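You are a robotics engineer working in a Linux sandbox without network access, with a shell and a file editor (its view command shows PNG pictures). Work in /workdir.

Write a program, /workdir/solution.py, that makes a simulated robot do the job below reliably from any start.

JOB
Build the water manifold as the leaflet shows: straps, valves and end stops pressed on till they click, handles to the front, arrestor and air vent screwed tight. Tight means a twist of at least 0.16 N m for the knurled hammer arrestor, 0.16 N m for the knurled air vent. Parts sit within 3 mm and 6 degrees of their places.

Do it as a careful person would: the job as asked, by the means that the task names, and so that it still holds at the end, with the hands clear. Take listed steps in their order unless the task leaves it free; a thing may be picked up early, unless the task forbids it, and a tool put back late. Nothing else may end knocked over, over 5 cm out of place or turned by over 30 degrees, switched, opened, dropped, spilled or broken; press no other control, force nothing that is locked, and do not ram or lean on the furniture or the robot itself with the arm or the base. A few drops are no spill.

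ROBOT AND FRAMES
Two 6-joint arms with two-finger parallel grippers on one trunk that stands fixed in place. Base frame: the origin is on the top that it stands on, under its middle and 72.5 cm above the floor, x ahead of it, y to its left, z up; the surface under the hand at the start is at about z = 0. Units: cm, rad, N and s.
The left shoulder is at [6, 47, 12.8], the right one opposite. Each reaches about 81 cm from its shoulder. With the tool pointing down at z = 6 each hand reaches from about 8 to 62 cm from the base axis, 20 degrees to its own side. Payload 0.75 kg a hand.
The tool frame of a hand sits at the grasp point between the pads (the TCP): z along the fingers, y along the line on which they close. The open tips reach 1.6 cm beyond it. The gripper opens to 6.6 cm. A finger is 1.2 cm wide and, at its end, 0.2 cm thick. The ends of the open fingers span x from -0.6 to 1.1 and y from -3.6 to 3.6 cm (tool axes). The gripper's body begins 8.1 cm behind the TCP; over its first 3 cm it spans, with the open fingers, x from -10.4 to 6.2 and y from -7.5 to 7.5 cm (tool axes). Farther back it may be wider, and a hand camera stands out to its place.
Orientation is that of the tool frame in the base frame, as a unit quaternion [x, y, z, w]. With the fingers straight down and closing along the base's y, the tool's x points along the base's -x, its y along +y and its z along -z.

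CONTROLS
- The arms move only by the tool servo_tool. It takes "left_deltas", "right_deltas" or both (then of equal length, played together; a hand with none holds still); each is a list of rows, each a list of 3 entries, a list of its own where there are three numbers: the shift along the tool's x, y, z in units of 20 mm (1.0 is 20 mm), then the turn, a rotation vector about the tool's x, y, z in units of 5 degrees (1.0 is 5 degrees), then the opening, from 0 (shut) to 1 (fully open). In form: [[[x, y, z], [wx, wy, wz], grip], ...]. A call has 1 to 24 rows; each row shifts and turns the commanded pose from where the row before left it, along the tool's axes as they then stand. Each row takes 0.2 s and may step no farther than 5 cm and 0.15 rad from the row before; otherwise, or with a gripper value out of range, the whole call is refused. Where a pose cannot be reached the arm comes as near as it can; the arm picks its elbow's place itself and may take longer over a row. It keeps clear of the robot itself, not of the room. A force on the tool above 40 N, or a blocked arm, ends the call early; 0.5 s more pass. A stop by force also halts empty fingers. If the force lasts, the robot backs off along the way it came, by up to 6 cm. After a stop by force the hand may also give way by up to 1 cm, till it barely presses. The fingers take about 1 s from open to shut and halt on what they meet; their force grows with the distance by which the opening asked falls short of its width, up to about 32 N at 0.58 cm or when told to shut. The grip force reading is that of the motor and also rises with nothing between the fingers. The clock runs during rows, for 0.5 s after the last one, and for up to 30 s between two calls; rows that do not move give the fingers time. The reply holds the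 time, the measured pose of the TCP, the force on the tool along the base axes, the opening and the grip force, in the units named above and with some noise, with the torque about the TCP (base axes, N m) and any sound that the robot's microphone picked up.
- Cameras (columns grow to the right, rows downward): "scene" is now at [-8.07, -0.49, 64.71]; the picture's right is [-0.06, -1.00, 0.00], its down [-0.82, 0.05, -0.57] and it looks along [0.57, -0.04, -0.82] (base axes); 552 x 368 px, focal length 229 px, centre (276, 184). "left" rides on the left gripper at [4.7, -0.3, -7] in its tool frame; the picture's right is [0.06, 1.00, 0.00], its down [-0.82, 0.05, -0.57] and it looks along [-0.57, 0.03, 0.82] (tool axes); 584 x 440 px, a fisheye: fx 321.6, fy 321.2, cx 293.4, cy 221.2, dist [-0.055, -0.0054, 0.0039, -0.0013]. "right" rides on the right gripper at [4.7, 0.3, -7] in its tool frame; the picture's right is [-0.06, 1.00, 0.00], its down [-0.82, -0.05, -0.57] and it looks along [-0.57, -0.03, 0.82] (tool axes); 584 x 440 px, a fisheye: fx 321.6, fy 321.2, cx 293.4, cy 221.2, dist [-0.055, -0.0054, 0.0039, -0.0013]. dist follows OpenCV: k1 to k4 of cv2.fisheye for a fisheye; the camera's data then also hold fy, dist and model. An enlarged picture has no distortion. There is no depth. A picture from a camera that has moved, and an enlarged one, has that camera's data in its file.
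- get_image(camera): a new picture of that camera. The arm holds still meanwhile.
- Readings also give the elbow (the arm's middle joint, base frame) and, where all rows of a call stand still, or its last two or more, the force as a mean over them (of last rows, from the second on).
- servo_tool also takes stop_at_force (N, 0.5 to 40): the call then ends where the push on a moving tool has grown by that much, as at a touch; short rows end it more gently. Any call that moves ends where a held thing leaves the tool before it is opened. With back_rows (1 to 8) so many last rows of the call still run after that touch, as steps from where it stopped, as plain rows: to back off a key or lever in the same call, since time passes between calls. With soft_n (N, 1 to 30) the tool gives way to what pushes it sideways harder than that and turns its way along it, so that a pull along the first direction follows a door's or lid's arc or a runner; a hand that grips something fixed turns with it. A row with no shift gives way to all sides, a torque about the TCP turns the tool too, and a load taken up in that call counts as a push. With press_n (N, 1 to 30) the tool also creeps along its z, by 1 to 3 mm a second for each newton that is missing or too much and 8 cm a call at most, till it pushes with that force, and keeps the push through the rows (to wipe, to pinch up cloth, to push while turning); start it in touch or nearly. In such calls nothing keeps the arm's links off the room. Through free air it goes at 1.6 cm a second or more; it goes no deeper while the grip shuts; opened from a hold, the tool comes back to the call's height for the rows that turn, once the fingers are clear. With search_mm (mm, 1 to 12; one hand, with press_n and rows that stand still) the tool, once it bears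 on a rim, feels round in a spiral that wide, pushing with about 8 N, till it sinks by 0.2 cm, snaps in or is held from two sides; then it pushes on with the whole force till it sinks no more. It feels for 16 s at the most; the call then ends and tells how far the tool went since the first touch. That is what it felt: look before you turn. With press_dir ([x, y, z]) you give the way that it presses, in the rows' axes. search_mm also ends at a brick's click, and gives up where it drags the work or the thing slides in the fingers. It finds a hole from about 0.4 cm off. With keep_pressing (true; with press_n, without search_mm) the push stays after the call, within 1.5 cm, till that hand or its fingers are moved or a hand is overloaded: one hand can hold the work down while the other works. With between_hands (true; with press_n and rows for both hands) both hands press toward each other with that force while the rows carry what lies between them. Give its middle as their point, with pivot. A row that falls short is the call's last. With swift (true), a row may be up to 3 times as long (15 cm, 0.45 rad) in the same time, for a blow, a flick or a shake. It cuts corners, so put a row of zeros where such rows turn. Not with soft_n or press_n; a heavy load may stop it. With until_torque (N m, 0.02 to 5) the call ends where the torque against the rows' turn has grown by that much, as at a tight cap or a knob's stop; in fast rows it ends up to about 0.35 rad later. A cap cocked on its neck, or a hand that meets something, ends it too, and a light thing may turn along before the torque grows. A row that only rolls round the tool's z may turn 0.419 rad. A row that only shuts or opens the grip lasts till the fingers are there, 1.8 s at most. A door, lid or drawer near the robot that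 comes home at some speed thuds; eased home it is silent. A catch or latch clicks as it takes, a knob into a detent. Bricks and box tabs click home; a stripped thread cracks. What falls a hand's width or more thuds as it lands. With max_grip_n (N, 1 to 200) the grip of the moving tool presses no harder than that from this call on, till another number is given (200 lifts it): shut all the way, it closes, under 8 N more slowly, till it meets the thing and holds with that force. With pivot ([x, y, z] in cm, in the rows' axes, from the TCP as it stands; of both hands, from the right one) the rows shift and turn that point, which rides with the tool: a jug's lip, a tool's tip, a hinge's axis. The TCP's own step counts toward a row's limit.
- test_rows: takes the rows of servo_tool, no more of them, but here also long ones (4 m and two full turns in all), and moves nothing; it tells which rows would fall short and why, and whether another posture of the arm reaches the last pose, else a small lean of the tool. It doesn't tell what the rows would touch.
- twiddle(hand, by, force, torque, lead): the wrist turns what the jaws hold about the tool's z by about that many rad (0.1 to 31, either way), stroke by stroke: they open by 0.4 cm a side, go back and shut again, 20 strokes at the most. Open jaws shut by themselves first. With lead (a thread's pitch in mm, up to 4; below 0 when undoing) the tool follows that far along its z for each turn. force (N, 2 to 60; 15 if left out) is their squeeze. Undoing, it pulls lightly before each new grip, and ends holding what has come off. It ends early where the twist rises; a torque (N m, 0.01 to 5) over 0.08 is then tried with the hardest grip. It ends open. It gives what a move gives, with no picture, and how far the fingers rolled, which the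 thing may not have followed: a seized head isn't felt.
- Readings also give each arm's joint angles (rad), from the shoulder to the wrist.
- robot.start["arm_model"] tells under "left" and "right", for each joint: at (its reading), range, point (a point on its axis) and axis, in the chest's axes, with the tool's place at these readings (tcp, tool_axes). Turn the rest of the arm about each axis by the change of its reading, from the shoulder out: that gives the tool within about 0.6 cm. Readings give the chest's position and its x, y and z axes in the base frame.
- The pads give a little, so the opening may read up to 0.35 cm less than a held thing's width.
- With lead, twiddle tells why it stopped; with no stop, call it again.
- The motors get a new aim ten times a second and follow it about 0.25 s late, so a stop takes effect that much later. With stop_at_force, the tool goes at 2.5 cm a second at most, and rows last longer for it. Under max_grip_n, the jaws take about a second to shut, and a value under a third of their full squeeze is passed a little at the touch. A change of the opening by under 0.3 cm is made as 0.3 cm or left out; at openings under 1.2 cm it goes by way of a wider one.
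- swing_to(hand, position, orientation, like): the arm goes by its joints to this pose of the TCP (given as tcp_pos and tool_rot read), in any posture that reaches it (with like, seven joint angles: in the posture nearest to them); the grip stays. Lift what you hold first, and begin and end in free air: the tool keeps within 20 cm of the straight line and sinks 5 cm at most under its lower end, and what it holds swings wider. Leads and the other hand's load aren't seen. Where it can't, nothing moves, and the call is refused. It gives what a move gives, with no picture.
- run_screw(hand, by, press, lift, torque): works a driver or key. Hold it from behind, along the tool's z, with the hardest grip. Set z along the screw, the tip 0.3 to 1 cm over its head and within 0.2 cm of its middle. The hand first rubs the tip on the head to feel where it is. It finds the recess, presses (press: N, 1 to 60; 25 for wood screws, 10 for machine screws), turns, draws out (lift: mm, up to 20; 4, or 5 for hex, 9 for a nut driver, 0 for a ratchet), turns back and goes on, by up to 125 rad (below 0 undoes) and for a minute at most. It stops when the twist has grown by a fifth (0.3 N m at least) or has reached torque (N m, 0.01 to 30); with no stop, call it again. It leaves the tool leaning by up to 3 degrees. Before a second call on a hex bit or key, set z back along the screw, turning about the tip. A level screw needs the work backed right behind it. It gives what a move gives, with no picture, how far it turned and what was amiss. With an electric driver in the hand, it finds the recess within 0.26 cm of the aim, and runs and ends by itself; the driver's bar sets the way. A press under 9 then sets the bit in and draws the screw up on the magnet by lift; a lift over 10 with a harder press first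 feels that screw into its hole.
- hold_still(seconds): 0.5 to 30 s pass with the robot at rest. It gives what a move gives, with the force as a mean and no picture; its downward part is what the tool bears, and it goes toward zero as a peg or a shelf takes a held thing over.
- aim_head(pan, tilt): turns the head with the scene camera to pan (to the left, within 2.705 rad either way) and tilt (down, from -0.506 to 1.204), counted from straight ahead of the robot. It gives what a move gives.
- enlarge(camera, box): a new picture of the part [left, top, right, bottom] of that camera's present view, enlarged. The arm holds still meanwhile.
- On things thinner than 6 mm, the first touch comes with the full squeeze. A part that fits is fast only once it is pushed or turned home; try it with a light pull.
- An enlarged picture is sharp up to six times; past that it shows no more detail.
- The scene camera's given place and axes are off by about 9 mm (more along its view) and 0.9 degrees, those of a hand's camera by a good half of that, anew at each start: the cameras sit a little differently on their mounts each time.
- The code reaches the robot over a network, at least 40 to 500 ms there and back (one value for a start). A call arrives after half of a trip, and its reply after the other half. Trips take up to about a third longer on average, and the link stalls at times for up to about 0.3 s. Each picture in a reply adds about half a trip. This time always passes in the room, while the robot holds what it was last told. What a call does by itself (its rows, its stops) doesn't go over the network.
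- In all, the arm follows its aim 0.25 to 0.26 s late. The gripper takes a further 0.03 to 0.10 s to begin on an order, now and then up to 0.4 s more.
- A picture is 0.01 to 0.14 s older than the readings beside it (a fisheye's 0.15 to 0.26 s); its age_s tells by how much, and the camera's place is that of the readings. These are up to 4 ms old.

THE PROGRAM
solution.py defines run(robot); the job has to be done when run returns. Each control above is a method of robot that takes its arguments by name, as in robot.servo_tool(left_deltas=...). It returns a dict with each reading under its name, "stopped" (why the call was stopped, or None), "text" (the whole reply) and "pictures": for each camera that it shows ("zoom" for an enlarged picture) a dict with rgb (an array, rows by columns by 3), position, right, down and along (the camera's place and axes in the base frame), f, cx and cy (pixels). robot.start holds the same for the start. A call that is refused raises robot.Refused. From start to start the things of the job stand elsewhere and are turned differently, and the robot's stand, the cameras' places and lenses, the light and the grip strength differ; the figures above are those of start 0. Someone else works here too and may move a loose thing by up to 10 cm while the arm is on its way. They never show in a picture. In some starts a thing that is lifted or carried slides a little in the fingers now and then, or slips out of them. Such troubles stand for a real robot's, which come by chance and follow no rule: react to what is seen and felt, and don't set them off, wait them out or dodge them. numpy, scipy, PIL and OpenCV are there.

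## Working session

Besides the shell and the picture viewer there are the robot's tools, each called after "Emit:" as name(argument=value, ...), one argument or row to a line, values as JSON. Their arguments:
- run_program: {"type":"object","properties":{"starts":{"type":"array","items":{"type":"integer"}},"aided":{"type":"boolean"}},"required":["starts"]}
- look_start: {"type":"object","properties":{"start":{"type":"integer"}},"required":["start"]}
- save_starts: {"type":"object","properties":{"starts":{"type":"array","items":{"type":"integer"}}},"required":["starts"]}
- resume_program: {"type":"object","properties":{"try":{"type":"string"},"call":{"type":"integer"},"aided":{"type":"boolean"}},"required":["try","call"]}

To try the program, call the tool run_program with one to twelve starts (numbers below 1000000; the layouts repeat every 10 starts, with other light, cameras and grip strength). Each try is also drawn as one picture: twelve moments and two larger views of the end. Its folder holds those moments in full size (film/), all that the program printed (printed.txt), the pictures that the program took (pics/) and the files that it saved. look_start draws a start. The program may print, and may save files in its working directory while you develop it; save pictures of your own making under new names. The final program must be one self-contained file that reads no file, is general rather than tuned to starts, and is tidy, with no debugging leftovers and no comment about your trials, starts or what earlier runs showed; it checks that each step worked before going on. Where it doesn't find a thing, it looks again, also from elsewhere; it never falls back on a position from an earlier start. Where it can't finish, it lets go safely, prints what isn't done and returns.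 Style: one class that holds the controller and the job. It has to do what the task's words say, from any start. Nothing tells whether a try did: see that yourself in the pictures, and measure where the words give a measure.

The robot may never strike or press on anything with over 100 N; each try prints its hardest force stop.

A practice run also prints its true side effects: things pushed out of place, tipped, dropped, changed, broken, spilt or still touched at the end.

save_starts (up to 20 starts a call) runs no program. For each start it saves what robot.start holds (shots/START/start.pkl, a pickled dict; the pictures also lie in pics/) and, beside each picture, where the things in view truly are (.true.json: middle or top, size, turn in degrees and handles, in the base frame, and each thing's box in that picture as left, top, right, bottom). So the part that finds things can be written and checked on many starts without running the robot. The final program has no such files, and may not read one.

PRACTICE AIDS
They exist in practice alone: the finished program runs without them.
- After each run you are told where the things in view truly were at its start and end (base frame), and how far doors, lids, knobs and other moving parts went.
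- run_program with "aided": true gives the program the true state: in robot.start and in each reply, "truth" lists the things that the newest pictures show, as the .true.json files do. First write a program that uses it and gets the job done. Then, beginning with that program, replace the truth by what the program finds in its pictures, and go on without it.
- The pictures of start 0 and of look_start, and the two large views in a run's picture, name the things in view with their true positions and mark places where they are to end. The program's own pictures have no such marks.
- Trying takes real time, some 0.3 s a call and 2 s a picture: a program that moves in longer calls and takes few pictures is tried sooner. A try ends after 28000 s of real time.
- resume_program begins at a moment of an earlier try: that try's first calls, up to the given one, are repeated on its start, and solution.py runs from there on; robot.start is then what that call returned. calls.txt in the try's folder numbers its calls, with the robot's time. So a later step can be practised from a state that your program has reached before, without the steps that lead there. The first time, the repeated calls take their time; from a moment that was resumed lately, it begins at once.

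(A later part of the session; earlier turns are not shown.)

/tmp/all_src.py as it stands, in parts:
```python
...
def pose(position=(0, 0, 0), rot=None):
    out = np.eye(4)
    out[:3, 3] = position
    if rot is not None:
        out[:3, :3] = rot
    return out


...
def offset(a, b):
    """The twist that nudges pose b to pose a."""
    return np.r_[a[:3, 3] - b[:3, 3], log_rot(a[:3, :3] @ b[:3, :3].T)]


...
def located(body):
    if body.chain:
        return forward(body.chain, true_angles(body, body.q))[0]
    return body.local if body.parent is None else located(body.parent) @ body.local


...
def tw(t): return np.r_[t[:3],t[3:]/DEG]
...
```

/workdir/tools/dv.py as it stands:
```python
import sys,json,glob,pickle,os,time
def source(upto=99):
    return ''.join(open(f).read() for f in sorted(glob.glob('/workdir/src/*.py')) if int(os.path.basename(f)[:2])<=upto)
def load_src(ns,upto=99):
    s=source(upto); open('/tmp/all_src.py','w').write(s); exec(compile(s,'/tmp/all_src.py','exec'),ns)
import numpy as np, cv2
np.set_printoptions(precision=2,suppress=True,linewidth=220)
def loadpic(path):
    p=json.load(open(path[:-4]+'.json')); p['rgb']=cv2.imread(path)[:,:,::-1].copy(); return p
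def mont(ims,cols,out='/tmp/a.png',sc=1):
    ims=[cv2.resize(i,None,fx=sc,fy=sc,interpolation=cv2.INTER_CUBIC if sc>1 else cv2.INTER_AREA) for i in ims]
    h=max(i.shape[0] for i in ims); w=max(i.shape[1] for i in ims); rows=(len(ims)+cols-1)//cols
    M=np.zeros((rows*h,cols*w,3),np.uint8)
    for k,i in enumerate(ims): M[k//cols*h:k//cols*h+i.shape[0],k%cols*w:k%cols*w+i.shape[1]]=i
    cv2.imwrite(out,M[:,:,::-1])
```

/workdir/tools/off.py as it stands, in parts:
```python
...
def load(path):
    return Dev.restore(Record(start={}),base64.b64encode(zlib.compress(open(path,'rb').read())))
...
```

```bash
cd /workdir; cat src/40_arm.py src/50_belief.py src/55_plan.py
```

```text
# ---------------------------------------------------------------- arm kinematics

JOINTS = [0, 1, 3, 4, 5, 6]


def make_chain(model, chest):
    """Link lengths, and the signs that turn readings into angles about z, y, y, z, y, z of the upright arm."""
    at, points = np.array(model['at'])[JOINTS], np.array(model['point'])[JOINTS] + chest
    axes = unit(np.array(model['axis'])[JOINTS])
    rot, upright, links = np.eye(3), [], []
    for j, end in enumerate([*points[1:], np.array(model['tcp']) + chest]):
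        upright.append(rot.T @ axes[j])
        rot = exp_rot(axes[j] * at[j]) @ rot
        links.append(rot.T @ (end - points[j]))
    sign = np.sign((np.array(upright) * [Z, Y, Y, Z, Y, Z]).sum(1))
    return Record(sign=sign, shoulder=points[1], upper=links[1] * (1, 0, 1), fore=links[2][2] + links[3][2],
                  hand=links[4][2] + links[5][2],
                  limits=np.sort(np.array(model['range'])[JOINTS] * sign[:, None], axis=1))


def spins(axis, angles):
    i, j = (0, 1) if axis == 'z' else (2, 0)
    out = np.zeros(np.shape(angles) + (3, 3))
    out[..., 3 - i - j, 3 - i - j] = 1
    out[..., i, i] = out[..., j, j] = np.cos(angles)
    out[..., j, i] = np.sin(angles)
    out[..., i, j] = -out[..., j, i]
    return out


def forward(chain, q):
    """For joint angles (or an array of them): the tool's pose, the joints' places and their axes."""
    frames = list(itertools.accumulate((spins(a, q[..., j]) for j, a in enumerate('zyyzyz')), np.matmul))
    elbow = chain.shoulder + frames[1] @ chain.upper
    wrist = elbow + frames[2][..., 2] * chain.fore
    tool = np.zeros(q.shape[:-1] + (4, 4))
    tool[..., :3, :3], tool[..., :3, 3], tool[..., 3, 3] = frames[5], wrist + frames[5][..., 2] * chain.hand, 1
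    shoulder = np.broadcast_to(chain.shoulder, elbow.shape)
    return (tool, np.stack([shoulder, shoulder, elbow, wrist, wrist, wrist], -2),
            np.stack([f[..., 2 if a == 'z' else 1] for f, a in zip(frames, 'zyyzyz')], -2))


def jacobian(chain, q, point=None):
    """The twist of a point that rides on the tool (the TCP if none is given) per radian of each joint."""
    tool, places, axes = forward(chain, q)
    return np.c_[np.cross(axes, (tool[:3, 3] if point is None else point) - places), axes].T


def inverse(chain, tool, near=None):
    """Joint angles for a tool pose, elbow up, with the wrist as in `near`; None if it is out of reach."""
    reach = tool[:3, 3] - tool[:3, 2] * chain.hand - chain.shoulder
    upper, span = np.linalg.norm(chain.upper), np.linalg.norm(reach)
    bend = (span ** 2 - upper ** 2 - chain.fore ** 2) / (2 * upper * chain.fore)
    if abs(bend) > 1:
        return None
    bend, crank = math.acos(bend), math.atan2(chain.upper[0], chain.upper[2])
    lean = math.acos(reach[2] / span) - math.atan2(chain.fore * math.sin(bend), upper + chain.fore * math.cos(bend))
    waist = heading(reach)
    rest = (spins('z', waist) @ spins('y', lean + bend)).T @ tool[:3, :3]
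    q = np.array([waist, lean - crank, bend + crank, math.atan2(rest[1, 2], rest[0, 2]),
                  math.acos(np.clip(rest[2, 2], -1, 1)), math.atan2(rest[2, 1], -rest[2, 0])])
    if near is None:
        return q
    other = np.r_[q[:3], q[3] + math.pi, -q[4], q[5] + math.pi]
    return min((near + wrap(option - near) for option in (q, other)), key=lambda o: np.abs(o - near).sum())


# ---------------------------------------------------------------- the robot's own shape

def finger_solid(side):
    """The wedge at the end is exact and can be matched; the frame behind it is only enclosed."""
    return solid(block(BLACK, (-1.53, 1.7), (side * 0.39, side * 2.0), (-2.5, 1.6), ((-0.11, 0.89), (0, side * 0.16))),
                 block(OPAQUE, (-2.4, 3.5), (side * 0.2, side * 2.7), (-5.5, -2.45),
                       ((-1.6, 1.85), (side * 0.3, side * 2.1))),
                 block(OPAQUE, (-2.7, 3.5), (side * 0.2, side * 2.7), (-8.1, -5.5)))


FINGERS = {side: finger_solid(side) for side in (1, -1)}
PALM = solid(block(OPAQUE, (-2.7, 2.7), (-7.5, 7.5), (-11.6, -8.1)), block(OPAQUE, (-4.2, 4.2), (-4.2, 4.2), (-24, -10)),
             block(OPAQUE, (-11.2, -3), (-2.6, 2.6), (-15.2, -9.8)))
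LENS = solid(block(OPAQUE, (2.7, 6.3), (-1.4, 1.4), (-9, -6.7)))
UPPER_ARM = solid(block(OPAQUE, (-4, 4), (-5, 5), (-4, 33)), block(OPAQUE, (-4, 10), (-5, 5), (25, 34)))
FOREARM = solid(block(OPAQUE, (-4.2, 4.2), (-4.2, 4.2), (-4, 33)))
PEDESTAL = solid(lathe(OPAQUE, [(0, 12), (2.5, 12), (6, 7), (17, 7)]), block(OPAQUE, (-26, 0), (-8, 8), (0, 4)))
MAST = solid(lathe(OPAQUE, [(0, 6), (2, 6), (7, 3.5)]),
             block(OPAQUE, (-4, 3), (-2.8, 2.8), (0, 50), ((-19, -12.5), (-2.2, 2.2))))


def arm_shape(chain, q, width):
    """The solids of an arm in a posture, with their poses: the fingers first."""
    tool, places, _ = forward(chain, q)
    return [*[(shape, tool @ pose(Y * side * width / 2)) for side, shape in FINGERS.items()], (PALM, tool), (LENS, tool),
            (UPPER_ARM, pose(places[1], spins('z', q[0]) @ spins('y', q[1]))),
            (FOREARM, pose(places[2], spins('z', q[0]) @ spins('y', q[1] + q[2])))]


# ---------------------------------------------------------------- what is believed about the scene
# Parts, cameras and hands form a tree of bodies. One covariance matrix covers the errors of all
# their poses and of the arms' readings, and every picture updates them together.

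ARM_OFFSET, ARM_SLACK, ARM_FLEX, ARM_STAND = slice(0, 6), slice(6, 12), slice(12, 18), slice(18, 21)
SLACK = np.array([2, 2.5, 3, 4, 4, 4]) * 1e-3
ARM_DOUBT = np.r_[[0.035] * 6, SLACK, 1e-4, 0.015, 0.015, 0.015, 0.015, 1e-4, [0.15] * 3]


def add_body(belief, doubt, **fields):
    size = len(belief.cov)
    belief.cov = np.pad(belief.cov, (0, len(doubt)))
    belief.cov[size:, size:] = np.diag(np.square(doubt))
    belief.bodies.append(Record(**{'parent': None, 'chain': None, **fields}, slot=slice(size, size + len(doubt))))
    return belief.bodies[-1]


def located(body):
    if body.chain:
        return forward(body.chain, true_angles(body, body.q))[0]
    return body.local if body.parent is None else located(body.parent) @ body.local


def leverage(chain, q):
    """How much the hand's weight loads each joint, about 1 at a middle reach."""
    return jacobian(chain, q, apply(forward(chain, q)[0], -10 * Z))[2] / -30


def true_angles(arm, q):
    return q + arm.error[ARM_OFFSET] + arm.error[ARM_SLACK] + arm.error[ARM_FLEX] * leverage(arm.chain, q)


def sensitivity(belief, body):
    """How a body moves, as a twist about the origin, with each entry of the state."""
    out = np.zeros((6, len(belief.cov))) if body.parent is None else sensitivity(belief, body.parent)
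    if body.chain:
        rates = jacobian(body.chain, true_angles(body, body.q), np.zeros(3))
        out[:, body.slot] = np.c_[rates, rates, rates * leverage(body.chain, body.q), np.eye(6, 3)]
    elif body.slot.stop > body.slot.start:
        out[:, body.slot] = adjoint(located(body))
    return out


def correct(belief, change):
    for body in belief.bodies:
        mine = change[body.slot]
        if body.chain:
            body.error = body.error + mine
            body.chain.shoulder = body.chain.shoulder + mine[ARM_STAND]
        elif mine.any():
            body.local = body.local @ pose(mine[:3], exp_rot(mine[3:]))


def loosen(belief, body, doubt, axes=np.eye(3)):
    """Adds doubt about a body's pose: three shifts and three turns along the given axes."""
    spin = np.kron(np.eye(2), located(body)[:3, :3].T @ axes)
    belief.cov[body.slot, body.slot] += spin @ np.diag(np.square(doubt)) @ spin.T


def attach(belief, body, parent, at, doubt, axes=np.eye(3)):
    """Starts afresh with a body at a pose, riding on a parent (None: on the table)."""
    body.parent, body.local = parent, at if parent is None else inv(located(parent)) @ at
    belief.cov[body.slot], belief.cov[:, body.slot] = 0, 0
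    loosen(belief, body, doubt, axes)


def arm_moved(belief, arm, q):
    """Takes in new joint readings; what was learnt about the joints' slack fades with the way gone."""
    keep = math.exp(-np.linalg.norm(q - arm.q) / 0.8)
    slack = np.arange(arm.slot.start, arm.slot.stop)[ARM_SLACK]
    arm.q = q
    arm.error[ARM_SLACK] *= keep
    belief.cov[slack] *= keep
    belief.cov[:, slack] *= keep
    belief.cov[slack, slack] += (1 - keep ** 2) * SLACK ** 2


def edge_model(belief, view, camera, shown, others, wanted):
    """The edges of the wanted bodies in a view, and how many pixels they move with each entry of the state."""
    view.pose = located(camera)
    world = compose([(body.solid, located(body)) for body in shown] + others)
    edges = visible_edges(view, world, [k for k, body in enumerate(shown) if body in wanted])
    gradient = edge_gradient(view, edges)
    twists = np.c_[gradient, np.cross(edges.point, gradient)]
    edges.rates = np.zeros((len(twists), len(belief.cov)))
    of_camera = sensitivity(belief, camera)
    for k in np.unique(edges.owner):
        edges.rates[edges.owner == k] = twists[edges.owner == k] @ (sensitivity(belief, shown[k]) - of_camera)
    return edges


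def posterior(cov, rates, weight, target):
    """The change of state, and the gain matrix, that best brings rates @ change to the target."""
    used = np.flatnonzero(np.abs(rates).max(0, initial=0) > 1e-6)
    rates = rates[:, used]
    information = (rates.T * weight) @ rates
    gain = cov[:, used] @ np.linalg.inv(np.eye(len(used)) + information @ cov[np.ix_(used, used)])
    return gain @ (rates.T @ (weight * target)), cov - gain @ information @ cov[used]


def register(belief, view, camera, shown, others, wanted, rough=()):
    """Matches the wanted bodies to a view and corrects the belief. The groups of bodies in `rough` are first
    sought by their colours alone. Returns, for each shown body, how many edge points show and the share matched."""
    total, hints = np.zeros(len(belief.cov)), []
    for group in rough:
        edges = edge_model(belief, view, camera, shown, others, group)
        if len(edges.point) > 10:
            doubt = np.sqrt(((edges.rates @ belief.cov) * edges.rates).sum(1))
            shift = best_shift(view, edges, int(np.clip(3.5 * np.percentile(doubt, 80), 9, 120)))
            hints.append((edges.rates, np.full(len(doubt), 0.3 / len(doubt)), edges.across @ shift + edges.rates @ total))
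            change = posterior(belief.cov, *map(np.concatenate, zip(*hints)))[0]
            correct(belief, change - total)
            total = change
    reach = None
    while reach is None or reach > 4:
        edges = edge_model(belief, view, camera, shown, others, wanted)
        if not len(edges.point):
            correct(belief, -total)
            return np.zeros((2, len(shown)))
        doubt = np.sqrt(np.maximum(((edges.rates @ belief.cov) * edges.rates).sum(1), 0))
        reach = int(np.clip(3 * np.percentile(doubt, 97), 7, 30) if reach is None else max(reach * 0.5, 4))
        place, merit = edge_candidates(view, edges, reach)
        change = total
        for blur in np.geomspace(reach / 2, max(reach / 5, 1), 5):
            blur = np.clip(1.5 * doubt, 1, blur)[:, None]
            pull, weight = soft_match(place, merit, edges.rates @ (change - total), blur)
            change, cov = posterior(belief.cov, edges.rates, weight * edges.weight / (1.5 + blur[:, 0]) ** 2,
                                    pull + edges.rates @ change)
        matched = soft_match(place, merit, edges.rates @ (change - total), 1.5)[1]
        correct(belief, change - total)
        total = change
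    belief.cov = (cov + cov.T) / 2
    count = np.bincount(edges.owner, edges.weight, len(shown))
    return np.array([count, np.bincount(edges.owner, edges.weight * matched, len(shown)) / np.maximum(count, 1)])


# ---------------------------------------------------------------- reach and room

DOWN = pose(rot=np.diag([-1.0, 1, -1]))
OPEN = 6.6


def clearance(items, points):
    """The least room that solids made of blocks leave to some points and to the table."""
    world = compose(items)
    margin = np.where(world.material[:-1] == OPAQUE, 0.3, 0)
    room = world.blocks[..., 2].min(1) - margin
    low, high = world.blocks.min(1) - 2, world.blocks.max(1) + 2
    points = points[((points > low.min(0)) & (points < high.max(0))).all(1)]
    piece, point = np.nonzero(((points > low[:, None]) & (points < high[:, None])).all(2))
    gaps = (np.einsum('kfc,kc->kf', world.normal[piece], points[point]) - world.level[piece]).max(1)
    return min(room.min(), (gaps - margin[piece]).min(initial=2))


def enclosure(shape):
    return Record(blocks=shape.bounds[None], cones=np.zeros((0, 9)), materials=np.array([BLACK]))


def ease(chain, q):
    """How far a posture keeps from the joints' limits and from a straight elbow or wrist (rad)."""
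    if q is None:
        return -1.0
    return min((q - chain.limits[:, 0]).min(), (chain.limits[:, 1] - q).min(), q[2] - 0.4, q[4] - 0.2)


def raised(chain, q, height):
    """A posture with the hand so much higher, and as much nearer to the shoulder as that takes."""
    tool = forward(chain, q)[0]
    inward = unit((chain.shoulder - tool[:3, 3]) * (1, 1, 0))
    for way in np.arange(0, 2 * height, 0.5):
        found = inverse(chain, pose(Z * height + inward * way) @ tool)
        if ease(chain, found) >= min(ease(chain, q), 0.05):
            return found
    return q


def paced(chain, postures, stride):
    """Postures along a way, one for each row: `stride` cm apart, and closer at both ends."""
    postures = np.array(postures)
    fine = np.concatenate([np.linspace(a, b, 12, endpoint=False) for a, b in zip(postures, postures[1:])] + [postures[-1:]])
    tools = forward(chain, fine)[0]
    gone = np.r_[0, np.cumsum([max(np.linalg.norm(twist[:3]) / stride, np.linalg.norm(twist[3:]) / 0.11, 1e-6)
                               for twist in map(offset, tools[1:], tools)])]
    count = int(gone[-1]) + 3
    speeds = np.minimum(np.minimum(np.arange(1, count + 1) / 2, np.arange(count, 0, -1) / 3), 1)
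    marks = np.cumsum(speeds) / speeds.sum() * gone[-1]
    return np.array([np.interp(marks, gone, joint) for joint in fine.T]).T


def grasp_pose(height, yaw, tilt, depth):
    """The tool's pose in a part's frame: the part's axis passes between the pads, `depth` beyond the TCP."""
    return pose(Z * height) @ turned(Z, yaw) @ turned(Y, -tilt) @ DOWN @ pose((-0.3 * depth, 0, -depth))


def handling(width, heights, entry, force, yaws=24, turns=24, depths=(0.3, 1),
             tilts=(20, 10, 30, 0, 40, -10, 50, -20, 55, 60)):
    """How to hold a kind of part (heights, depths and tilts with the best first; the number of directions around
    it, and in how many of them it looks the same), how deep it goes onto its seat and how hard it is pressed."""
    return Record(**locals())


HANDLING = {'bar': handling(2.56, (2.1,), 1.2, 6, 2, 1, tilts=(0, 10, 20, -10, 30, -20, 40, -30)),
            'strap': handling(2.38, (1.5,), 1.3, 25, 2, 2, tilts=(10, 0, 20, -10, 30, -20, 40)),
            'vent': handling(3.56, (4.6,), 1.4, 6), 'arrestor': handling(2.66, (7.5, 6), 1.4, 6),
            'valve': handling(2.68, (4.4, 5.3, 6), 2.2, 25, turns=1), 'stop': handling(2.66, (1.8, 2.4), 2.2, 25),
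            'pipe': handling(1.54, (5.5, 7, 8), 2.2, 25)}
SCREWED = ('vent', 'arrestor')


def handling_of(part):
    return HANDLING[part.name.split()[-1]]
```

```bash
cd /workdir; cat src/60_control.py src/70_sense.py src/80_job.py
```

```text
# ---------------------------------------------------------------- the controller and the job

ON_TABLE = np.array([1, 1, 0.02, 0.004, 0.004, 0.15])
WIDE = (100, 0, 484, 330)


class Setback(Exception):
    """A step did not go as planned and has to be taken anew."""


class ManifoldBuilder:
    def __init__(self, robot):
        self.robot = robot
        self.belief = Record(cov=np.zeros((0, 0)), bodies=[])
        self.parts = []
        self.left, self.right = self.arms = [self.new_arm(side, robot.start) for side in ('left', 'right')]
        self.fixtures = [(MAST, pose())] + [(PEDESTAL, pose(arm.chain.shoulder * (1, 1, 0))) for arm in self.arms]
        self.head = add_body(self.belief, np.zeros(6), local=pose())
        self.scene = add_body(self.belief, [0.5, 0.5, 0.9] + [0.012] * 3, name='scene', parent=self.head, local=pose())
        self.take_in(robot.start)

    def new_arm(self, side, start):
        chain = make_chain(start['arm_model'][side], np.array(start['chest position']))
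        q = np.array(start[f'{side}_joint angles'])[JOINTS] * chain.sign
        arm = add_body(self.belief, ARM_DOUBT, side=side, nominal=chain, chain=Record(**vars(chain)), q=q, error=np.zeros(len(ARM_DOUBT)),
                       grip=OPEN, load=None, command=None, play=np.zeros((2, 6)))
        mount = inv(forward(chain, q)[0]) @ camera_pose(start['pictures'][side])
        arm.camera = add_body(self.belief, [0.35] * 3 + [0.006] * 3, name=side, parent=arm, local=mount)
        arm.fingers = [add_body(self.belief, [], name='finger', parent=arm, local=pose(), solid=shape)
                       for shape in FINGERS.values()]
        return arm

    # ------------------------------------------------------------ moving

    def call(self, control, **arguments):
        reply = getattr(self.robot, control)(**arguments)
        if 't' in reply:
            self.take_in(reply)
        return reply

    def take_in(self, reading):
        for arm in self.arms:
            q = np.array(reading[f'{arm.side}_joint angles'])[JOINTS] * arm.nominal.sign
            rates = jacobian(arm.nominal, q)[:3]
            finer = reading[f'{arm.side}_tcp_pos'] - forward(arm.nominal, q)[0][:3, 3]
            arm_moved(self.belief, arm, q + rates.T @ np.linalg.solve(rates @ rates.T + 100 * np.eye(3), finer))
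            arm.width, arm.force = reading[f'{arm.side}_width'], np.array(reading[f'{arm.side}_wrist_force'])
            for finger, side in zip(arm.fingers, FINGERS):
                finger.local = pose(Y * side * arm.width / 2)

    def as_read(self, arm, q):
        return q - (true_angles(arm, 2 * q - true_angles(arm, q)) - (2 * q - true_angles(arm, q)))

    def lead(self, arm, q, direction):
        """How far the command must lead each joint, against weight and friction, to move it in a direction."""
        load = leverage(arm.chain, q) * (0, 1, 1, 0, 0, 0)
        friction = np.maximum(0.005 + np.abs(load) * (0, 0.006, 0.003, 0, 0, 0) + arm.play[1], 0.002)
        return arm.play[0] - 0.011 * load + direction * friction

    def anchor(self, arm):
        """Makes the commanded pose known again, in free air."""
        aim = arm.q + self.lead(arm, arm.q, 0)
        arm.command = forward(arm.nominal, aim)[0]
        self.call('swing_to', hand=arm.side, position=arm.command[:3, 3].tolist(),
                  orientation=Rotation.from_matrix(arm.command[:3, :3]).as_quat().tolist(),
                  like=np.insert(aim * arm.chain.sign, 2, 0).tolist())

    def send(self, arm, commands, **options):
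        """Plays commanded poses as rows. Returns the last reply."""
        rows = []
        for command in commands:
            step = offset(inv(arm.command) @ command, pose())
            count = int(max(np.linalg.norm(step[:3]) / 4.5, np.linalg.norm(step[3:]) / 0.145)) + 1
            for k in range(count):
                shift = exp_rot(-step[3:] * k / count) @ step[:3] / count
                rows.append([(shift / 2).tolist(), (step[3:] / count / (5 * DEG)).tolist(), arm.grip / OPEN])
            arm.command = command
        for first in range(0, len(rows), 24):
            reply = self.call('servo_tool', **{f'{arm.side}_deltas': rows[first:first + 24]}, **options)
            if reply['stopped']:
                arm.command = forward(arm.nominal, arm.q + self.lead(arm, arm.q, 0))[0]
                break
        return reply

    def follow(self, arm, postures, **options):
        """Takes the arm through true postures, allowing for the play of its joints and learning it."""
        at, commands = arm.q, []
        for q in postures:
            q = self.as_read(arm, q)
            moving = np.abs(q - at) > 0.0007
            direction = np.sign(q - at) * moving
            at = np.where(moving, q, at)
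            commands.append(forward(arm.nominal, at + self.lead(arm, at, direction))[0])
        reply = self.send(arm, commands + commands[-1:], **options)
        if not reply['stopped']:
            missed = np.clip(at - arm.q, -0.02, 0.02) * moving
            arm.play += [0.65 * missed, 0.3 * missed * direction]
        return reply

    def settle(self, arm, tool, within=0.05, point=(0, 0, 0)):
        """Corrects the arm until a point that rides on the tool is where that tool pose would put it."""
        for _ in range(6):
            if np.linalg.norm(apply(located(arm), point) - apply(tool, point)) < within:
                break
            self.follow(arm, [inverse(arm.chain, tool)])

    def glide(self, arm, tool, stride=1.5, **options):
        """Moves the hand along a straight line."""
        start = located(arm)
        way = offset(tool, start)
        postures = [inverse(arm.chain, nudged(start, way * k)) for k in np.linspace(0, 1, 5)]
        if any(q is None for q in postures):
            raise Setback('out of reach')
        return self.follow(arm, paced(arm.chain, postures, stride), **options)

    def obstacles(self, *without):
        things = [(part.solid, located(part)) for part in self.parts if part not in without]
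        return np.concatenate([apply(at, shape.skin) for shape, at in things + self.fixtures])

    def room(self, arm, q, width, points, load=None):
        """The clearance of the hand and forearm in a posture, and of the part that it carries."""
        items = arm_shape(arm.chain, q, width)
        del items[-2]
        if load:
            items.append((enclosure(load.solid), items[2][1] @ load.local))
        return clearance(items, points)

    def travel(self, arm, tool):
        """Takes the hand to a pose, as high over the things on the table as need be."""
        start, goal = true_angles(arm, arm.q), inverse(arm.chain, tool)
        if goal is None:
            raise Setback('out of reach')
        points, best = self.obstacles(arm.load), (-np.inf, None)
        width = arm.width if arm.load else max(arm.width, arm.grip)
        ends = [self.room(arm, q, width, points, arm.load) for q in (start, goal)]
        for height in (0, 3, 6, 10, 15, 21):
            way = paced(arm.chain, [start, raised(arm.chain, start, height), raised(arm.chain, goal, height), goal], 1.5)
            steps = np.arange(len(way))
            needed = np.minimum(1.9, np.minimum(ends[0] + 0.25 * steps, ends[1] + 0.25 * steps[::-1]) - 0.3)
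            spare = min(self.room(arm, q, width, points, arm.load) - need for q, need in zip(way, needed))
            best = max(best, (spare, way), key=lambda item: item[0])
            if spare >= 0:
                break
        if self.follow(arm, paced(arm.chain, [start, *best[1]], 3.5))['stopped']:
            raise Setback('the arm was stopped on its way')

    def set_grip(self, arm, width, **options):
        arm.grip = float(np.clip(width, 0, OPEN))
        return self.send(arm, [arm.command] * 3, **options)

    def park(self, arm):
        self.travel(arm, pose((32, math.copysign(50, arm.chain.shoulder[1]), 28)) @ DOWN)

    # ------------------------------------------------------------ looking

    def picture(self, camera, box=None):
        if box is None:
            return self.call('get_image', camera=camera)['pictures'][camera]
        return self.call('enlarge', camera=camera, box=[int(v) for v in box])['pictures']['zoom']

    def hiding(self, camera):
        """The parts of the robot that may stand in a camera's way."""
        return self.fixtures + [item for arm in self.arms if arm.camera is not camera
                                for item in arm_shape(arm.chain, true_angles(arm, arm.q), arm.width)]

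    def match(self, view, camera, rough=()):
        """Brings the belief into line with a view; notes for each part how much shows and how well it matched."""
        shown = self.parts + (camera.parent.fingers if camera.parent.chain else [])
        wanted = [body for body in shown if body.name != 'leaflet' or camera is self.scene]
        counts, shares = register(self.belief, view, camera, shown, self.hiding(camera), wanted, rough)
        for body, count, share in zip(shown, counts, shares):
            body.seen, body.fit = count, share
        view.pose = located(camera)
        return view

    def look(self, arm, box=WIDE, rough=()):
        if arm.load:
            loosen(self.belief, arm.load, (0.15, 0.02, 0.15, 0.005, 0.04, 0.01), located(arm)[:3, :3])
        return self.match(make_view(self.picture(arm.side, box), pose()), arm.camera, rough)

    def box_around(self, arm, point, radius):
        """The part of a hand camera's fisheye picture that shows a ball."""
        lens = self.robot.start['pictures'][arm.side]
        local = apply(inv(located(arm.camera)), point)
        angle = math.acos(unit(local)[2])
        centre = np.array([lens['cx'], lens['cy']]) + unit(local[:2]) * lens['f'] * angle * (1 - 0.055 * angle ** 2)
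        half = np.clip(lens['f'] * radius / np.linalg.norm(local), 50, 190)
        centre = np.clip(centre, half, np.array(lens['rgb'].shape[1::-1]) - half)
        return (*(centre - half), *(centre + half))

    def panorama(self):
        """A sharp view of the whole work area from the head."""
        whole = self.picture('scene')
        self.head.local = camera_pose(whole)
        corners = project(make_view(whole, self.head.local), [(-6, 40, 0), (-6, -40, 0), (58, 45, 10), (58, -45, 10)])
        low, high = np.maximum(corners.min(0), 0), np.minimum(corners.max(0), whole['rgb'].shape[1::-1])
        spans = [((a, (a + b) / 2 + 2), ((a + b) / 2 - 2, b)) for a, b in zip(low, high)]
        tiles = [self.picture('scene', (xs[0], ys[0], xs[1], ys[1])) for xs, ys in itertools.product(*spans)]
        return make_view(mosaic(whole, tiles), located(self.scene))

    def add_part(self, name, at, parent=None, doubt=ON_TABLE):
        part = add_body(self.belief, np.zeros(6), name=name, kind=KINDS[name], solid=KINDS[name].solid, local=at)
        attach(self.belief, part, parent, at, doubt)
        self.parts.append(part)
        return part

    def survey(self):
        view = self.panorama()
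        small = ['blue valve'] * 4 + ['red valve', 'strap', 'end stop'] * 2 + ['arrestor', 'vent']
        for names in (['board'], ['blue bar', 'red bar', 'rack'], ['leaflet'], small):
            canvas = make_canvas(view, self.hiding(self.scene) + [(part.solid, located(part)) for part in self.parts])
            ground = on_level(canvas, np.stack(np.meshgrid(*map(np.arange, canvas.depth.shape[1::-1])), -1), 2)
            far, wide = (100, 25) if names == ['leaflet'] else (62, 52)
            allowed = (ground[..., 0] > -10) & (ground[..., 0] < far) & (np.abs(ground[..., 1]) < wide)
            for name, at, _ in search(canvas, names, allowed):
                part = self.add_part(name, at, doubt=ON_TABLE * (0.5 if names is small else 1.5))
                if name == 'rack':
                    for hole in HOLES:
                        pipe = max(('blue pipe', 'red pipe'), key=lambda pipe: gain_of(canvas, KINDS[pipe].solid, at @ hole))
                        self.add_part(pipe, at @ hole, part, (0.05, 0.05, 0.02, 0.01, 0.01, 0))
            self.match(view, self.scene)

    def calibrate(self, arm):
        """Lets a hand's camera see the table from two places, which shows how the arm's readings are off."""
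        side = math.copysign(1, arm.chain.shoulder[1])
        arm.grip = OPEN
        self.travel(arm, pose((22, side * 14, 23)) @ turned(Z, -side * 50 * DEG) @ DOWN)
        self.look(arm, rough=[arm.fingers, self.parts])
        arm.grip = 3.6
        self.travel(arm, pose((24, side * 26, 18)) @ turned(Z, -side * 20 * DEG) @ turned(Y, -20 * DEG) @ DOWN)
        self.look(arm)
        self.park(arm)

    def prepare(self):
        for arm in self.arms:
            self.anchor(arm)
            self.park(arm)
        self.call('aim_head', pan=0, tilt=1.05)
        self.survey()
        for arm in self.arms:
            self.calibrate(arm)

    # ------------------------------------------------------------ planning

    def awkwardness(self, arm, tool, width, points, lift):
        """How hard it is for a hand to work at a pose, to lift it and to draw back from it; inf if it cannot."""
        postures = [inverse(arm.chain, at) for at in (tool, lifted(tool, lift), tool @ pose(-Z * 5))]
        least = min(ease(arm.chain, q) for q in postures)
        if least < 0.03:
            return np.inf
        room = self.room(arm, postures[0], width, points)
        if room < 0.15:
            return np.inf
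        room = min(room + 0.3, *(self.room(arm, q, width, points) for q in postures[1:]))
        if room < 0.15:
            return np.inf
        return 4 * max(0.3 - least, 0) + 2 * max(0.9 - room, 0) + 0.1 * abs(postures[0][3]) + 0.05 * abs(postures[0][5])

    def plan(self, part, start, goal, **limits):
        """The best arm and grasp for taking a part from one pose to another, or to one that looks the same."""
        how, best = Record(**{**vars(handling_of(part)), **limits}), Record(cost=np.inf)
        around = self.obstacles(part)
        points = [np.r_[around, apply(at, part.solid.skin)] for at in (start, goal)]
        step = 2 * math.pi / how.yaws
        options = [(0.12 * k + 0.3 * n + 0.8 * (depth > 0.5), tilt * DEG, height, depth)
                   for k, tilt in enumerate(how.tilts) for n, height in enumerate(how.heights) for depth in how.depths]
        for (price, tilt, height, depth), arm in itertools.product(sorted(options), self.arms):
            if price >= best.cost:
                break
            grasps = [grasp_pose(height, k * step, tilt, depth) for k in range(how.yaws)]
            taking = [self.awkwardness(arm, start @ grasp, how.width + 1.4, points[0], 3.5) for grasp in grasps]
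            if min(taking) == np.inf:
                continue
            giving = [self.awkwardness(arm, goal @ grasp, how.width + 0.8, points[1], how.entry + 2) for grasp in grasps]
            for k, turn in itertools.product(range(how.yaws), range(0, how.yaws, how.yaws // how.turns)):
                cost = price + taking[k] + giving[(k + turn) % how.yaws]
                if cost < best.cost:
                    best = Record(cost=cost, arm=arm, grasp=grasps[k], turn=turned(Z, turn * step),
                                  info=(arm.side, round(tilt / DEG), height, depth, k, turn))
        return best

    # ------------------------------------------------------------ handling

    def pick(self, arm, part, grasp):
        how = handling_of(part)
        arm.grip = min(how.width + 1.8, OPEN)
        self.travel(arm, located(part) @ grasp @ pose(-Z * 5))
        self.look(arm)
        self.glide(arm, located(part) @ grasp)
        self.look(arm)
        self.settle(arm, located(part) @ grasp, 0.12)
        self.set_grip(arm, 0)
        self.send(arm, [arm.command] * 2)
        tool = located(arm)
        held = inv(tool) @ located(part)
        centred = pose(-Y * apply(held, Z * (grasp[2, 3]))[1]) @ held
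        attach(self.belief, part, arm, tool @ centred, (0.12, 0.05, 0.12, 0.012, 0.035, 0.02), tool[:3, :3])
        arm.load = part
        self.glide(arm, lifted(tool, 3.5))
        self.look(arm)

    def carry_pose(self, arm, at):
        """The tool pose that would put the held part at a pose."""
        return at @ inv(arm.load.local)
```

```bash
cd /workdir; cat tools/build.py tools/devclass.py tools/off.py exp/lib.py exp/e8.py; cat runs/020_start0/printed.txt | head -80
```

```text
"""build.py [experiment.py [checkpoint.pkl]] -> solution.py"""
import sys,zlib,base64; sys.path.insert(0,'/workdir/tools')
from dv import source
s=source()
if len(sys.argv)>1:
    s=s.split('\ndef run(robot)')[0]+open('/workdir/tools/devclass.py').read()
    if len(sys.argv)>2: s+='\nBLOB='+repr(base64.b64encode(zlib.compress(open(sys.argv[2],'rb').read())))+'\n'
    s+=open('/workdir/exp/lib.py').read()+open(sys.argv[1]).read()
compile(s,'solution.py','exec'); open('/workdir/solution.py','w').write(s); print(len(s.splitlines()),'lines')


# ======== DEV
import pickle, time, zlib, base64, sys
np.set_printoptions(precision=2, suppress=True, linewidth=220)
import types
sys.modules['devrec']=types.ModuleType('devrec'); sys.modules['devrec'].Record=Record; Record.__module__='devrec'
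def overlay(view,items,wanted=None,spacing=4,col=(255,0,255)):
    w=compose(items); e=visible_edges(view,w,list(range(len(items))) if wanted is None else wanted,spacing,1.0)
    im=np.clip(view.rgb*1.25,0,255).astype(np.uint8)
    q=np.round(project(view,e.point)).astype(int); im[q[:,1],q[:,0]]=col
    return im
def tw(t): return np.r_[t[:3],t[3:]/DEG]
class Dev(ManifoldBuilder):
    n=0; t=0; chatty=False; truth=None
    def say(s,*a): print(f'[{s.n} {s.t:.0f}s]',*a)
    def call(s,control,**k):
        r=super().call(control,**k); s.n+=1; s.t=r.get('t',s.t); s.truth=r.get('truth',s.truth)
        if 't' in r:
            s.r={a:b for a,b in r.items() if a!='pictures'}
            keep=' | '.join(l for l in r['text'].split('\n') if not l.startswith(('t:','left_','right_','left joints','right joints','chest','head pan')))
            if r['stopped'] or keep.strip() and not keep.startswith('All'): s.say('  >',control,r['stopped'] or '',keep[:400])
        return r
    def match(s,view,camera,*a,**k):
        t0=time.process_time(); v=super().match(view,camera,*a,**k)
        shown=s.parts+(camera.parent.fingers if camera.parent.chain else [])
        im=overlay(v,[(b.solid,located(b)) for b in shown]+s.hiding(camera),list(range(len(shown))))
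        cv2.imwrite(f'ov_{s.n:04d}_{camera.name}.jpg',im[:,:,::-1],[cv2.IMWRITE_JPEG_QUALITY,92])
        if s.chatty: s.say('  look',camera.name,'f',round(v.f),' '.join(f'{b.name.replace(" ","_")}:{b.seen:.0f}/{b.fit:.2f}' for b in shown if b.seen>8 and (b.fit<0.6 or b.parent in s.arms and b.name!='finger')))
        return v
    def send(s,arm,commands,**k):
        q0=arm.q.copy(); c0=arm.command; r=super().send(arm,commands,**k)
        with open('moves.pkl','ab') as f: pickle.dump(dict(n=s.n,side=arm.side,q0=q0,q=arm.q,qc=[inverse(arm.nominal,c) for c in [c0]+list(commands)],opt=k,load=arm.load.name if arm.load else None,stopped=r['stopped'],F=arm.force,lev=leverage(arm.chain,arm.q)),f)
        return r
    def checkpoint(s,tag):
        d={a:b for a,b in s.__dict__.items() if a!='robot'}
        for p in s.parts: p.solid=p.kind=None
        d['lens']={c:{a:(b if a!='rgb' else np.zeros(b.shape[:2]+(0,))) for a,b in p.items()} for c,p in s.robot.start['pictures'].items()}
        pickle.dump(d,open(f'cp_{tag}.pkl','wb'))
        for p in s.parts: p.kind=KINDS[p.name]; p.solid=p.kind.solid
        s.say('CHECKPOINT',tag,'call',s.n)
    @classmethod
    def restore(cls,robot,blob):
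        s=cls.__new__(cls); s.__dict__.update(pickle.loads(zlib.decompress(base64.b64decode(blob)))); s.robot=robot
        for p in s.parts: p.kind=KINDS[p.name]; p.solid=p.kind.solid
        for a in s.arms:
            if not hasattr(a,'nominal'): a.nominal=Record(**vars(a.chain)); a.chain.shoulder=a.chain.shoulder+a.error[ARM_STAND]
            for f,sh in zip(a.fingers,FINGERS.values()): f.solid=sh
        robot.start['pictures']=s.lens
        return s
    def part(s,name,k=0): return [p for p in s.parts if p.name==name][k]
    def state(s,tag,arm,ref=None):
        s.say(tag,arm.side,'tcp',located(arm)[:3,3],'' if ref is None else ('off',tw(offset(located(arm),ref)).round(2).tolist()),'F',arm.force,'T',s.r[arm.side+'_ft_torque'],'w',arm.width,s.r[arm.side+'_gripper_force'])
"""offline access to a checkpoint: from off import *; s=load('runs/../cp_x.pkl')"""
import sys; sys.path.insert(0,'/workdir/tools')
from dv import *
_s=source().split('\ndef run(robot)')[0]+open('/workdir/tools/devclass.py').read(); open('/tmp/all_src.py','w').write(_s)
exec(compile(_s,'/tmp/all_src.py','exec'),globals())
def load(path):
    return Dev.restore(Record(start={}),base64.b64encode(zlib.compress(open(path,'rb').read())))
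def stream(path):
    out=[]
    with open(path,'rb') as f:
        while True:
            try: out.append(pickle.load(f))
            except EOFError: return out
def release(s,arm):
    part=arm.load; how=handling_of(part)
    s.set_grip(arm,how.width+0.9); s.state('open',arm)
    arm.load=None
def bring(s,part,parent,seat,**lim):
    P=s.plan(part,located(part),located(parent)@seat,**lim); s.say(part.name,P.cost,P.info); arm=P.arm; how=handling_of(part)
    other=s.arms[arm is s.left]
    if abs(located(other)[1,3])<45: s.park(other)
    s.pick(arm,part,P.grasp); s.state('lifted',arm); print('   in hand',tw(offset(inv(part.local),P.grasp)))
    seat=seat@P.turn
    goal=lambda h: s.carry_pose(arm,lifted(located(parent)@seat,h))
    s.travel(arm,goal(how.entry+3)); s.look(arm); s.state('hover',arm,goal(how.entry+3)); print('   in hand',tw(offset(inv(part.local),P.grasp)))
    s.glide(arm,goal(how.entry+0.6)); s.look(arm); s.state('low',arm,goal(how.entry+0.6))
    s.settle(arm,goal(how.entry+0.4),0.06,apply(part.local,(0,0,0))); s.state('settled',arm,goal(0))
    return arm,goal,seat
def steps(s,arm,goal,hs):
    for h in hs: s.follow(arm,[inverse(arm.chain,goal(h))]); s.state(f'h{h:.1f}',arm,goal(0))
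def press(s,arm,goal,n,rows=8,**k):
    d=located(arm)[:3,:3].T@-Z
    r=s.send(arm,[arm.command]*rows,press_n=n,press_dir=d.tolist(),**k); s.state(f'press{n}',arm,goal(0))
def leave(s,arm,parent):
    part=arm.load; s.anchor(arm); s.state('unloaded',arm)
    attach(s.belief,part,parent,located(part),(0.1,0.1,0.1,0.01,0.01,0.01)); release(s,arm)
    s.glide(arm,located(arm)@pose(-Z*5)); s.look(arm); print('   on parent',tw(offset(part.local,pose())))
def screw(s,arm,parent):
    part=arm.load; s.anchor(arm); attach(s.belief,part,parent,located(part),(0.05,0.05,0.4,0.01,0.01,0.01)); arm.load=None
    for k in range(3):
        r=s.call('twiddle',hand=arm.side,by=31,force=20,torque=0.32,lead=1.8); s.state('tw',arm)
        if r['stopped']: break
    arm.grip=arm.width; s.anchor(arm); s.look(arm); print('   on parent',tw(offset(part.local,pose())))
    s.glide(arm,located(arm)@pose(-Z*5))
def run(robot):
    s=Dev.restore(robot,BLOB); s.chatty=False
    for name,bar in (('vent','red bar'),('arrestor','blue bar')):
        arm,goal,_=bring(s,s.part(name),s.part(bar),pose((2*PORT_PITCH,0,2.55)),tilts=(0,),depths=(0,))
        steps(s,arm,goal,(1.5,1.2))
        press(s,arm,goal,6)
        screw(s,arm,s.part(bar))
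    s.checkpoint('screwed')
    arm,goal,_=bring(s,s.part('blue valve',0),s.part('blue bar'),pose((PORT_PITCH,0,2.55)))
    s.look(arm,s.box_around(arm,located(arm.load)[:3,3],3)); s.state('zoom',arm,goal(0))
    s.checkpoint('valve')
    press(s,arm,goal,25,search_mm=4)
    s.look(arm); s.state('looked',arm,goal(0))
    leave(s,arm,s.part('blue bar'))
[137 193s] vent 0.7004126766880799 ('right', 0, 4.6, 0, 3, 7)
[150 208s] lifted right tcp [ 40.29 -32.65   7.89]  F [ 0.2  1.4 -2.5] T [0.0, -0.03, 0.02] w 3.46 32.1
   in hand [-0.03 -0.03 -0.03 -0.06  0.37 -0.38]
[152 213s] hover right tcp [ 27.31 -11.11  14.69] ('off', [-0.16, 0.25, 0.22, 0.55, -0.07, 0.29]) F [1.  1.4 0.3] T [-0.05, -0.03, 0.07] w 3.46 32.2
   in hand [-0.02 -0.02 -0.04 -0.02  0.32 -0.38]
[154 216s] low right tcp [ 27.34 -11.22  12.14] ('off', [-0.13, 0.15, 0.07, 0.12, 0.11, 0.19]) F [ 0.2  0.5 -0.2] T [0.0, 0.01, -0.02] w 3.46 32.2
[160 222s] settled right tcp [ 27.41 -11.35  11.83] ('off', [-0.06, 0.02, 1.76, 0.05, 0.17, -0.12]) F [-0.8 -0.5 -1. ] T [0.02, 0.04, 0.0] w 3.46 32.0
[161 223s] h1.5 right tcp [ 27.46 -11.33  11.52] ('off', [-0.01, 0.03, 1.44, -0.05, 0.11, -0.08]) F [-0.1  0.3  0.1] T [-0.01, -0.01, 0.0] w 3.46 31.9
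[162 224s] h1.2 right tcp [ 27.51 -11.39  11.24] ('off', [0.04, -0.02, 1.16, -0.08, -0.18, 0.32]) F [2.  2.7 0.5] T [-0.03, 0.02, 0.05] w 3.46 32.5
[163 226s] press6 right tcp [ 27.49 -11.42  10.76] ('off', [0.03, -0.05, 0.69, 0.44, -0.5, 0.26]) F [-0.2 -1.5  4.3] T [0.13, 0.13, 0.04] w 3.46 31.9
[165 298s]   > twiddle  fingers rolled: 18.326 | strokes: 7
[165 298s] tw right tcp [ 27.24 -11.52   9.44]  F [-1.1 -1.6 -0.1] T [0.0, -0.03, 0.01] w 6.58 0.1
[166 322s]   > twiddle the twist at the wrist rose to the torque asked for fingers rolled: 0.698 | strokes: 2 | stopped: the twist at the wrist rose to the torque asked for
[166 322s] tw right tcp [ 27.46 -11.4    9.28]  F [-0.5 -0.4 -0.9] T [0.05, -0.02, -0.01] w 5.3 0.1
   on parent [ 10.83   0.     2.67   0.25   0.43 105.28]
[169 325s] arrestor 1.400169495285613 ('right', 0, 7.5, 0, 3, 6)
[177 337s] lifted right tcp [ 41.13 -25.89  10.84]  F [ 0.3 -0.4 -3.3] T [-0.01, -0.06, 0.04] w 2.57 32.3
   in hand [-0.07 -0.07 -0.05  0.15  0.12 -0.06]
[179 340s] hover right tcp [ 35.8  -11.35  17.73] ('off', [-0.12, 0.03, 0.4, 0.73, -0.33, 0.15]) F [-1.  -0.4 -1.3] T [0.05, 0.03, 0.03] w 2.57 31.5
   in hand [-0.03 -0.03 -0.09 -0.28  0.49 -0.06]
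[181 342s] low right tcp [ 35.81 -11.36  14.57] ('off', [-0.11, 0.01, -0.35, 0.11, 0.25, -0.09]) F [ 0.4  1.6 -0.4] T [-0.02, 0.08, 0.07] w 2.57 32.3
[187 349s] settled right tcp [ 36.1  -11.21  14.82] ('off', [0.17, 0.15, 1.91, 0.16, -0.31, 0.19]) F [ 3.6  4.1 -0.2] T [-0.05, 0.02, -0.02] w 2.57 32.0
[188 350s] h1.5 right tcp [ 35.92 -11.4   14.37] ('off', [-0.0, -0.03, 1.45, -0.15, 0.03, 0.07]) F [ 3.3  3.3 -0.9] T [-0.07, 0.01, 0.03] w 2.57 32.1
[189 351s] h1.2 right tcp [ 35.88 -11.4   14.11] ('off', [-0.04, -0.03, 1.19, -0.07, 0.1, -0.13]) F [ 2.4  2.2 -0.2] T [-0.06, 0.0, 0.07] w 2.57 31.9
[190 354s] press6 right tcp [ 35.9  -11.41  13.68] ('off', [-0.02, -0.04, 0.76, 0.45, -0.31, -0.29]) F [1.  1.2 4.8] T [-0.11, -0.05, 0.06] w 2.57 31.9
[192 432s]   > twiddle  fingers rolled: 11.205 | strokes: 5
[192 432s] tw right tcp [ 35.92 -11.8   10.8 ]  F [ 1.2  2.2 -0.2] T [0.04, -0.02, 0.01] w 6.6 0.0
[193 559s]   > twiddle the grip shut on nothing fingers rolled: 11.414 | strokes: 4 | stopped: the grip shut on nothing
[193 559s] tw right tcp [34.38 -9.94  9.83]  F [0.5 1.6 1.3] T [-0.06, -0.03, -0.02] w 1.27 32.3
   on parent [10.78  0.02  3.62  0.64  0.09 89.73]
[196 563s] CHECKPOINT screwed call 196
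[196 563s] blue valve 0.9921742086984308 ('left', 20, 5.3, 0.3, 4, 0)
[208 585s] lifted left tcp [33.35 24.69  8.84]  F [ 0.2 -0.9 -3.4] T [-0.03, -0.06, 0.02] w 2.63 32.1
   in hand [-0.09 -0.16  0.02 -0.01 -0.55  0.18]
[210 589s] hover left tcp [35.12 -6.29 16.53] ('off', [-0.83, -0.38, 0.3, -1.64, -1.25, -0.08]) F [ 1.9 -5.4  0.3] T [0.06, 0.01, -0.02] w 2.63 31.5
   in hand [-0.02 -0.04 -0.13 -1.45  0.13  0.28]
[212 591s] low left tcp [35.76 -6.05 13.71] ('off', [-0.23, -0.11, -0.06, -0.3, -0.41, 0.37]) F [-2.   3.9 -1.4] T [-0.05, -0.05, 0.04] w 2.63 31.6
[218 598s] settled left tcp [35.97 -5.94 13.69] ('off', [-0.02, -0.0, 2.72, -0.07, 0.16, 0.06]) F [-1.4  2.8 -2.3] T [0.03, 0.01, 0.04] w 2.63 31.9
[219 598s] zoom left tcp [35.93 -5.94 13.62] ('off', [0.07, -0.08, 2.51, 1.18, 2.2, 0.38]) F [-1.4  2.8 -2.3] T [0.03, 0.01, 0.04] w 2.63 31.9
[219 598s] CHECKPOINT valve call 219
[220 616s]   > servo_tool  the left tool went since the first touch: [-0.3, 0.09, -0.17]
[220 616s] press25 left tcp [35.77 -5.96 12.87] ('off', [-0.09, -0.1, 1.76, -1.6, -0.04, 0.65]) F [ 2.9 -2.   7.4] T [-0.11, -0.17, -0.05] w 2.63 32.1
[221 616s] looked left tcp [35.71 -5.93 12.67] ('off', [-0.3, 0.0, 1.89, -2.08, -1.35, 0.66]) F [ 2.9 -2.   7.4] T [-0.11, -0.17, -0.05] w 2.63 32.1
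[222 618s] unloaded left tcp [35.68 -5.96 12.77]  F [-2.4  5.  -2.3] T [-0.03, -0.02, 0.01] w 2.63 31.6
[223 619s] open left tcp [35.83 -6.06 12.86]  F [ 1.1 -2.8  0.7] T [0.04, 0.05, -0.05] w 3.64 0.2
   on parent [ 5.67 -0.21  4.56  1.39 -2.01  0.64]
```

```bash
cd /workdir; cat > /tmp/a.py <<'E'
import sys; sys.path.insert(0,'/workdir/tools')
from off import *
s=load('runs/017_start0/cp_straps.pkl')
for a in s.arms: print(a.chain.limits.T, a.chain.sign, a.play)
for p in s.parts: print(p.name, tw(offset(located(p),pose())))
E
python3 /tmp/a.py; cat tools/dv.py tools/mont.py
```

```text
[[-3.05 -1.82  0.03 -3.05 -1.83 -3.05]
 [ 3.05  1.22  3.11  3.05  2.2   3.05]] [-1.  1.  1. -1.  1. -1.] [[-0.    0.    0.    0.    0.   -0.01]
 [-0.   -0.   -0.   -0.01 -0.02 -0.  ]]
[[-3.05 -1.82  0.03 -3.05 -1.83 -3.05]
 [ 3.05  1.22  3.11  3.05  2.2   3.05]] [1. 1. 1. 1. 1. 1.] [[ 0.    0.   -0.   -0.    0.    0.  ]
 [-0.   -0.    0.   -0.   -0.01  0.  ]]
board [ 31.83  -0.55   0.08   0.12  -0.11 -90.54]
blue bar [ 36.05  -0.53   3.     0.21  -0.03 -90.51]
red bar [ 27.63  -0.56   2.95   0.16  -0.29 -90.6 ]
rack [48.13 29.59 -0.02 -0.1  -0.11 89.64]
red pipe [53.11 27.06  0.39 -0.1  -0.01 89.64]
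blue pipe [53.14 32.06  0.39 -0.12 -0.01 89.64]
red pipe [48.11 27.09  0.38 -0.16 -0.04 89.64]
blue pipe [48.14 32.09  0.38 -0.16 -0.01 89.64]
blue pipe [43.11 27.12  0.37 -0.13 -0.07 89.64]
blue pipe [43.14 32.13  0.37 -0.16 -0.01 89.64]
leaflet [ 56.6    0.36  -0.     0.06  -0.2  -92.09]
strap [ 31.93  14.25   5.59  -0.77   0.74 179.43]
strap [ 31.67 -15.35   5.53  -1.1   -0.48 179.16]
arrestor [ 41.32 -25.84   0.     0.02   0.01  -0.  ]
red valve [ 23.32 -31.86   0.    -0.01  -0.   -83.89]
blue valve [ 33.69  24.53   0.     0.05   0.03 -99.37]
blue valve [ 26.29  27.55  -0.     0.02  -0.02 -75.65]
blue valve [ 17.24  26.57   0.     0.01   0.01 -68.31]
blue valve [ 20.58  20.83  -0.     0.01   0.   -82.34]
red valve [ 17.41 -17.35  -0.     0.     0.01 -81.99]
end stop [ 22.83 -24.63   0.    -0.     0.    -0.  ]
end stop [ 31.7  -26.31  -0.    -0.    -0.01  -0.  ]
vent [ 40.5  -32.65  -0.     0.01  -0.    -0.  ]
import sys,json,glob,pickle,os,time
def source(upto=99):
    return ''.join(open(f).read() for f in sorted(glob.glob('/workdir/src/*.py')) if int(os.path.basename(f)[:2])<=upto)
def load_src(ns,upto=99):
    s=source(upto); open('/tmp/all_src.py','w').write(s); exec(compile(s,'/tmp/all_src.py','exec'),ns)
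import numpy as np, cv2
np.set_printoptions(precision=2,suppress=True,linewidth=220)
def loadpic(path):
    p=json.load(open(path[:-4]+'.json')); p['rgb']=cv2.imread(path)[:,:,::-1].copy(); return p
def mont(ims,cols,out='/tmp/a.png',sc=1):
    ims=[cv2.resize(i,None,fx=sc,fy=sc,interpolation=cv2.INTER_CUBIC if sc>1 else cv2.INTER_AREA) for i in ims]
    h=max(i.shape[0] for i in ims); w=max(i.shape[1] for i in ims); rows=(len(ims)+cols-1)//cols
    M=np.zeros((rows*h,cols*w,3),np.uint8)
    for k,i in enumerate(ims): M[k//cols*h:k//cols*h+i.shape[0],k%cols*w:k%cols*w+i.shape[1]]=i
    cv2.imwrite(out,M[:,:,::-1])
import sys,cv2,numpy as np
# usage: mont.py out cols scale files...
out=sys.argv[1]; cols=int(sys.argv[2]); sc=float(sys.argv[3]); fs=sys.argv[4:]
ims=[cv2.imread(f) for f in fs]
ims=[cv2.resize(i,None,fx=sc,fy=sc,interpolation=cv2.INTER_CUBIC if sc>1 else cv2.INTER_AREA) for i in ims]
h=max(i.shape[0] for i in ims); w=max(i.shape[1] for i in ims)
rows=(len(ims)+cols-1)//cols
M=np.zeros((rows*h,cols*w,3),np.uint8)
for k,(i,f) in enumerate(zip(ims,fs)):
    i=i.copy(); cv2.putText(i,f.split('/')[-1][:-4],(3,12),0,0.4,(0,255,255),1)
    M[k//cols*h:k//cols*h+i.shape[0],k%cols*w:k%cols*w+i.shape[1]]=i
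cv2.imwrite(out,M)
```

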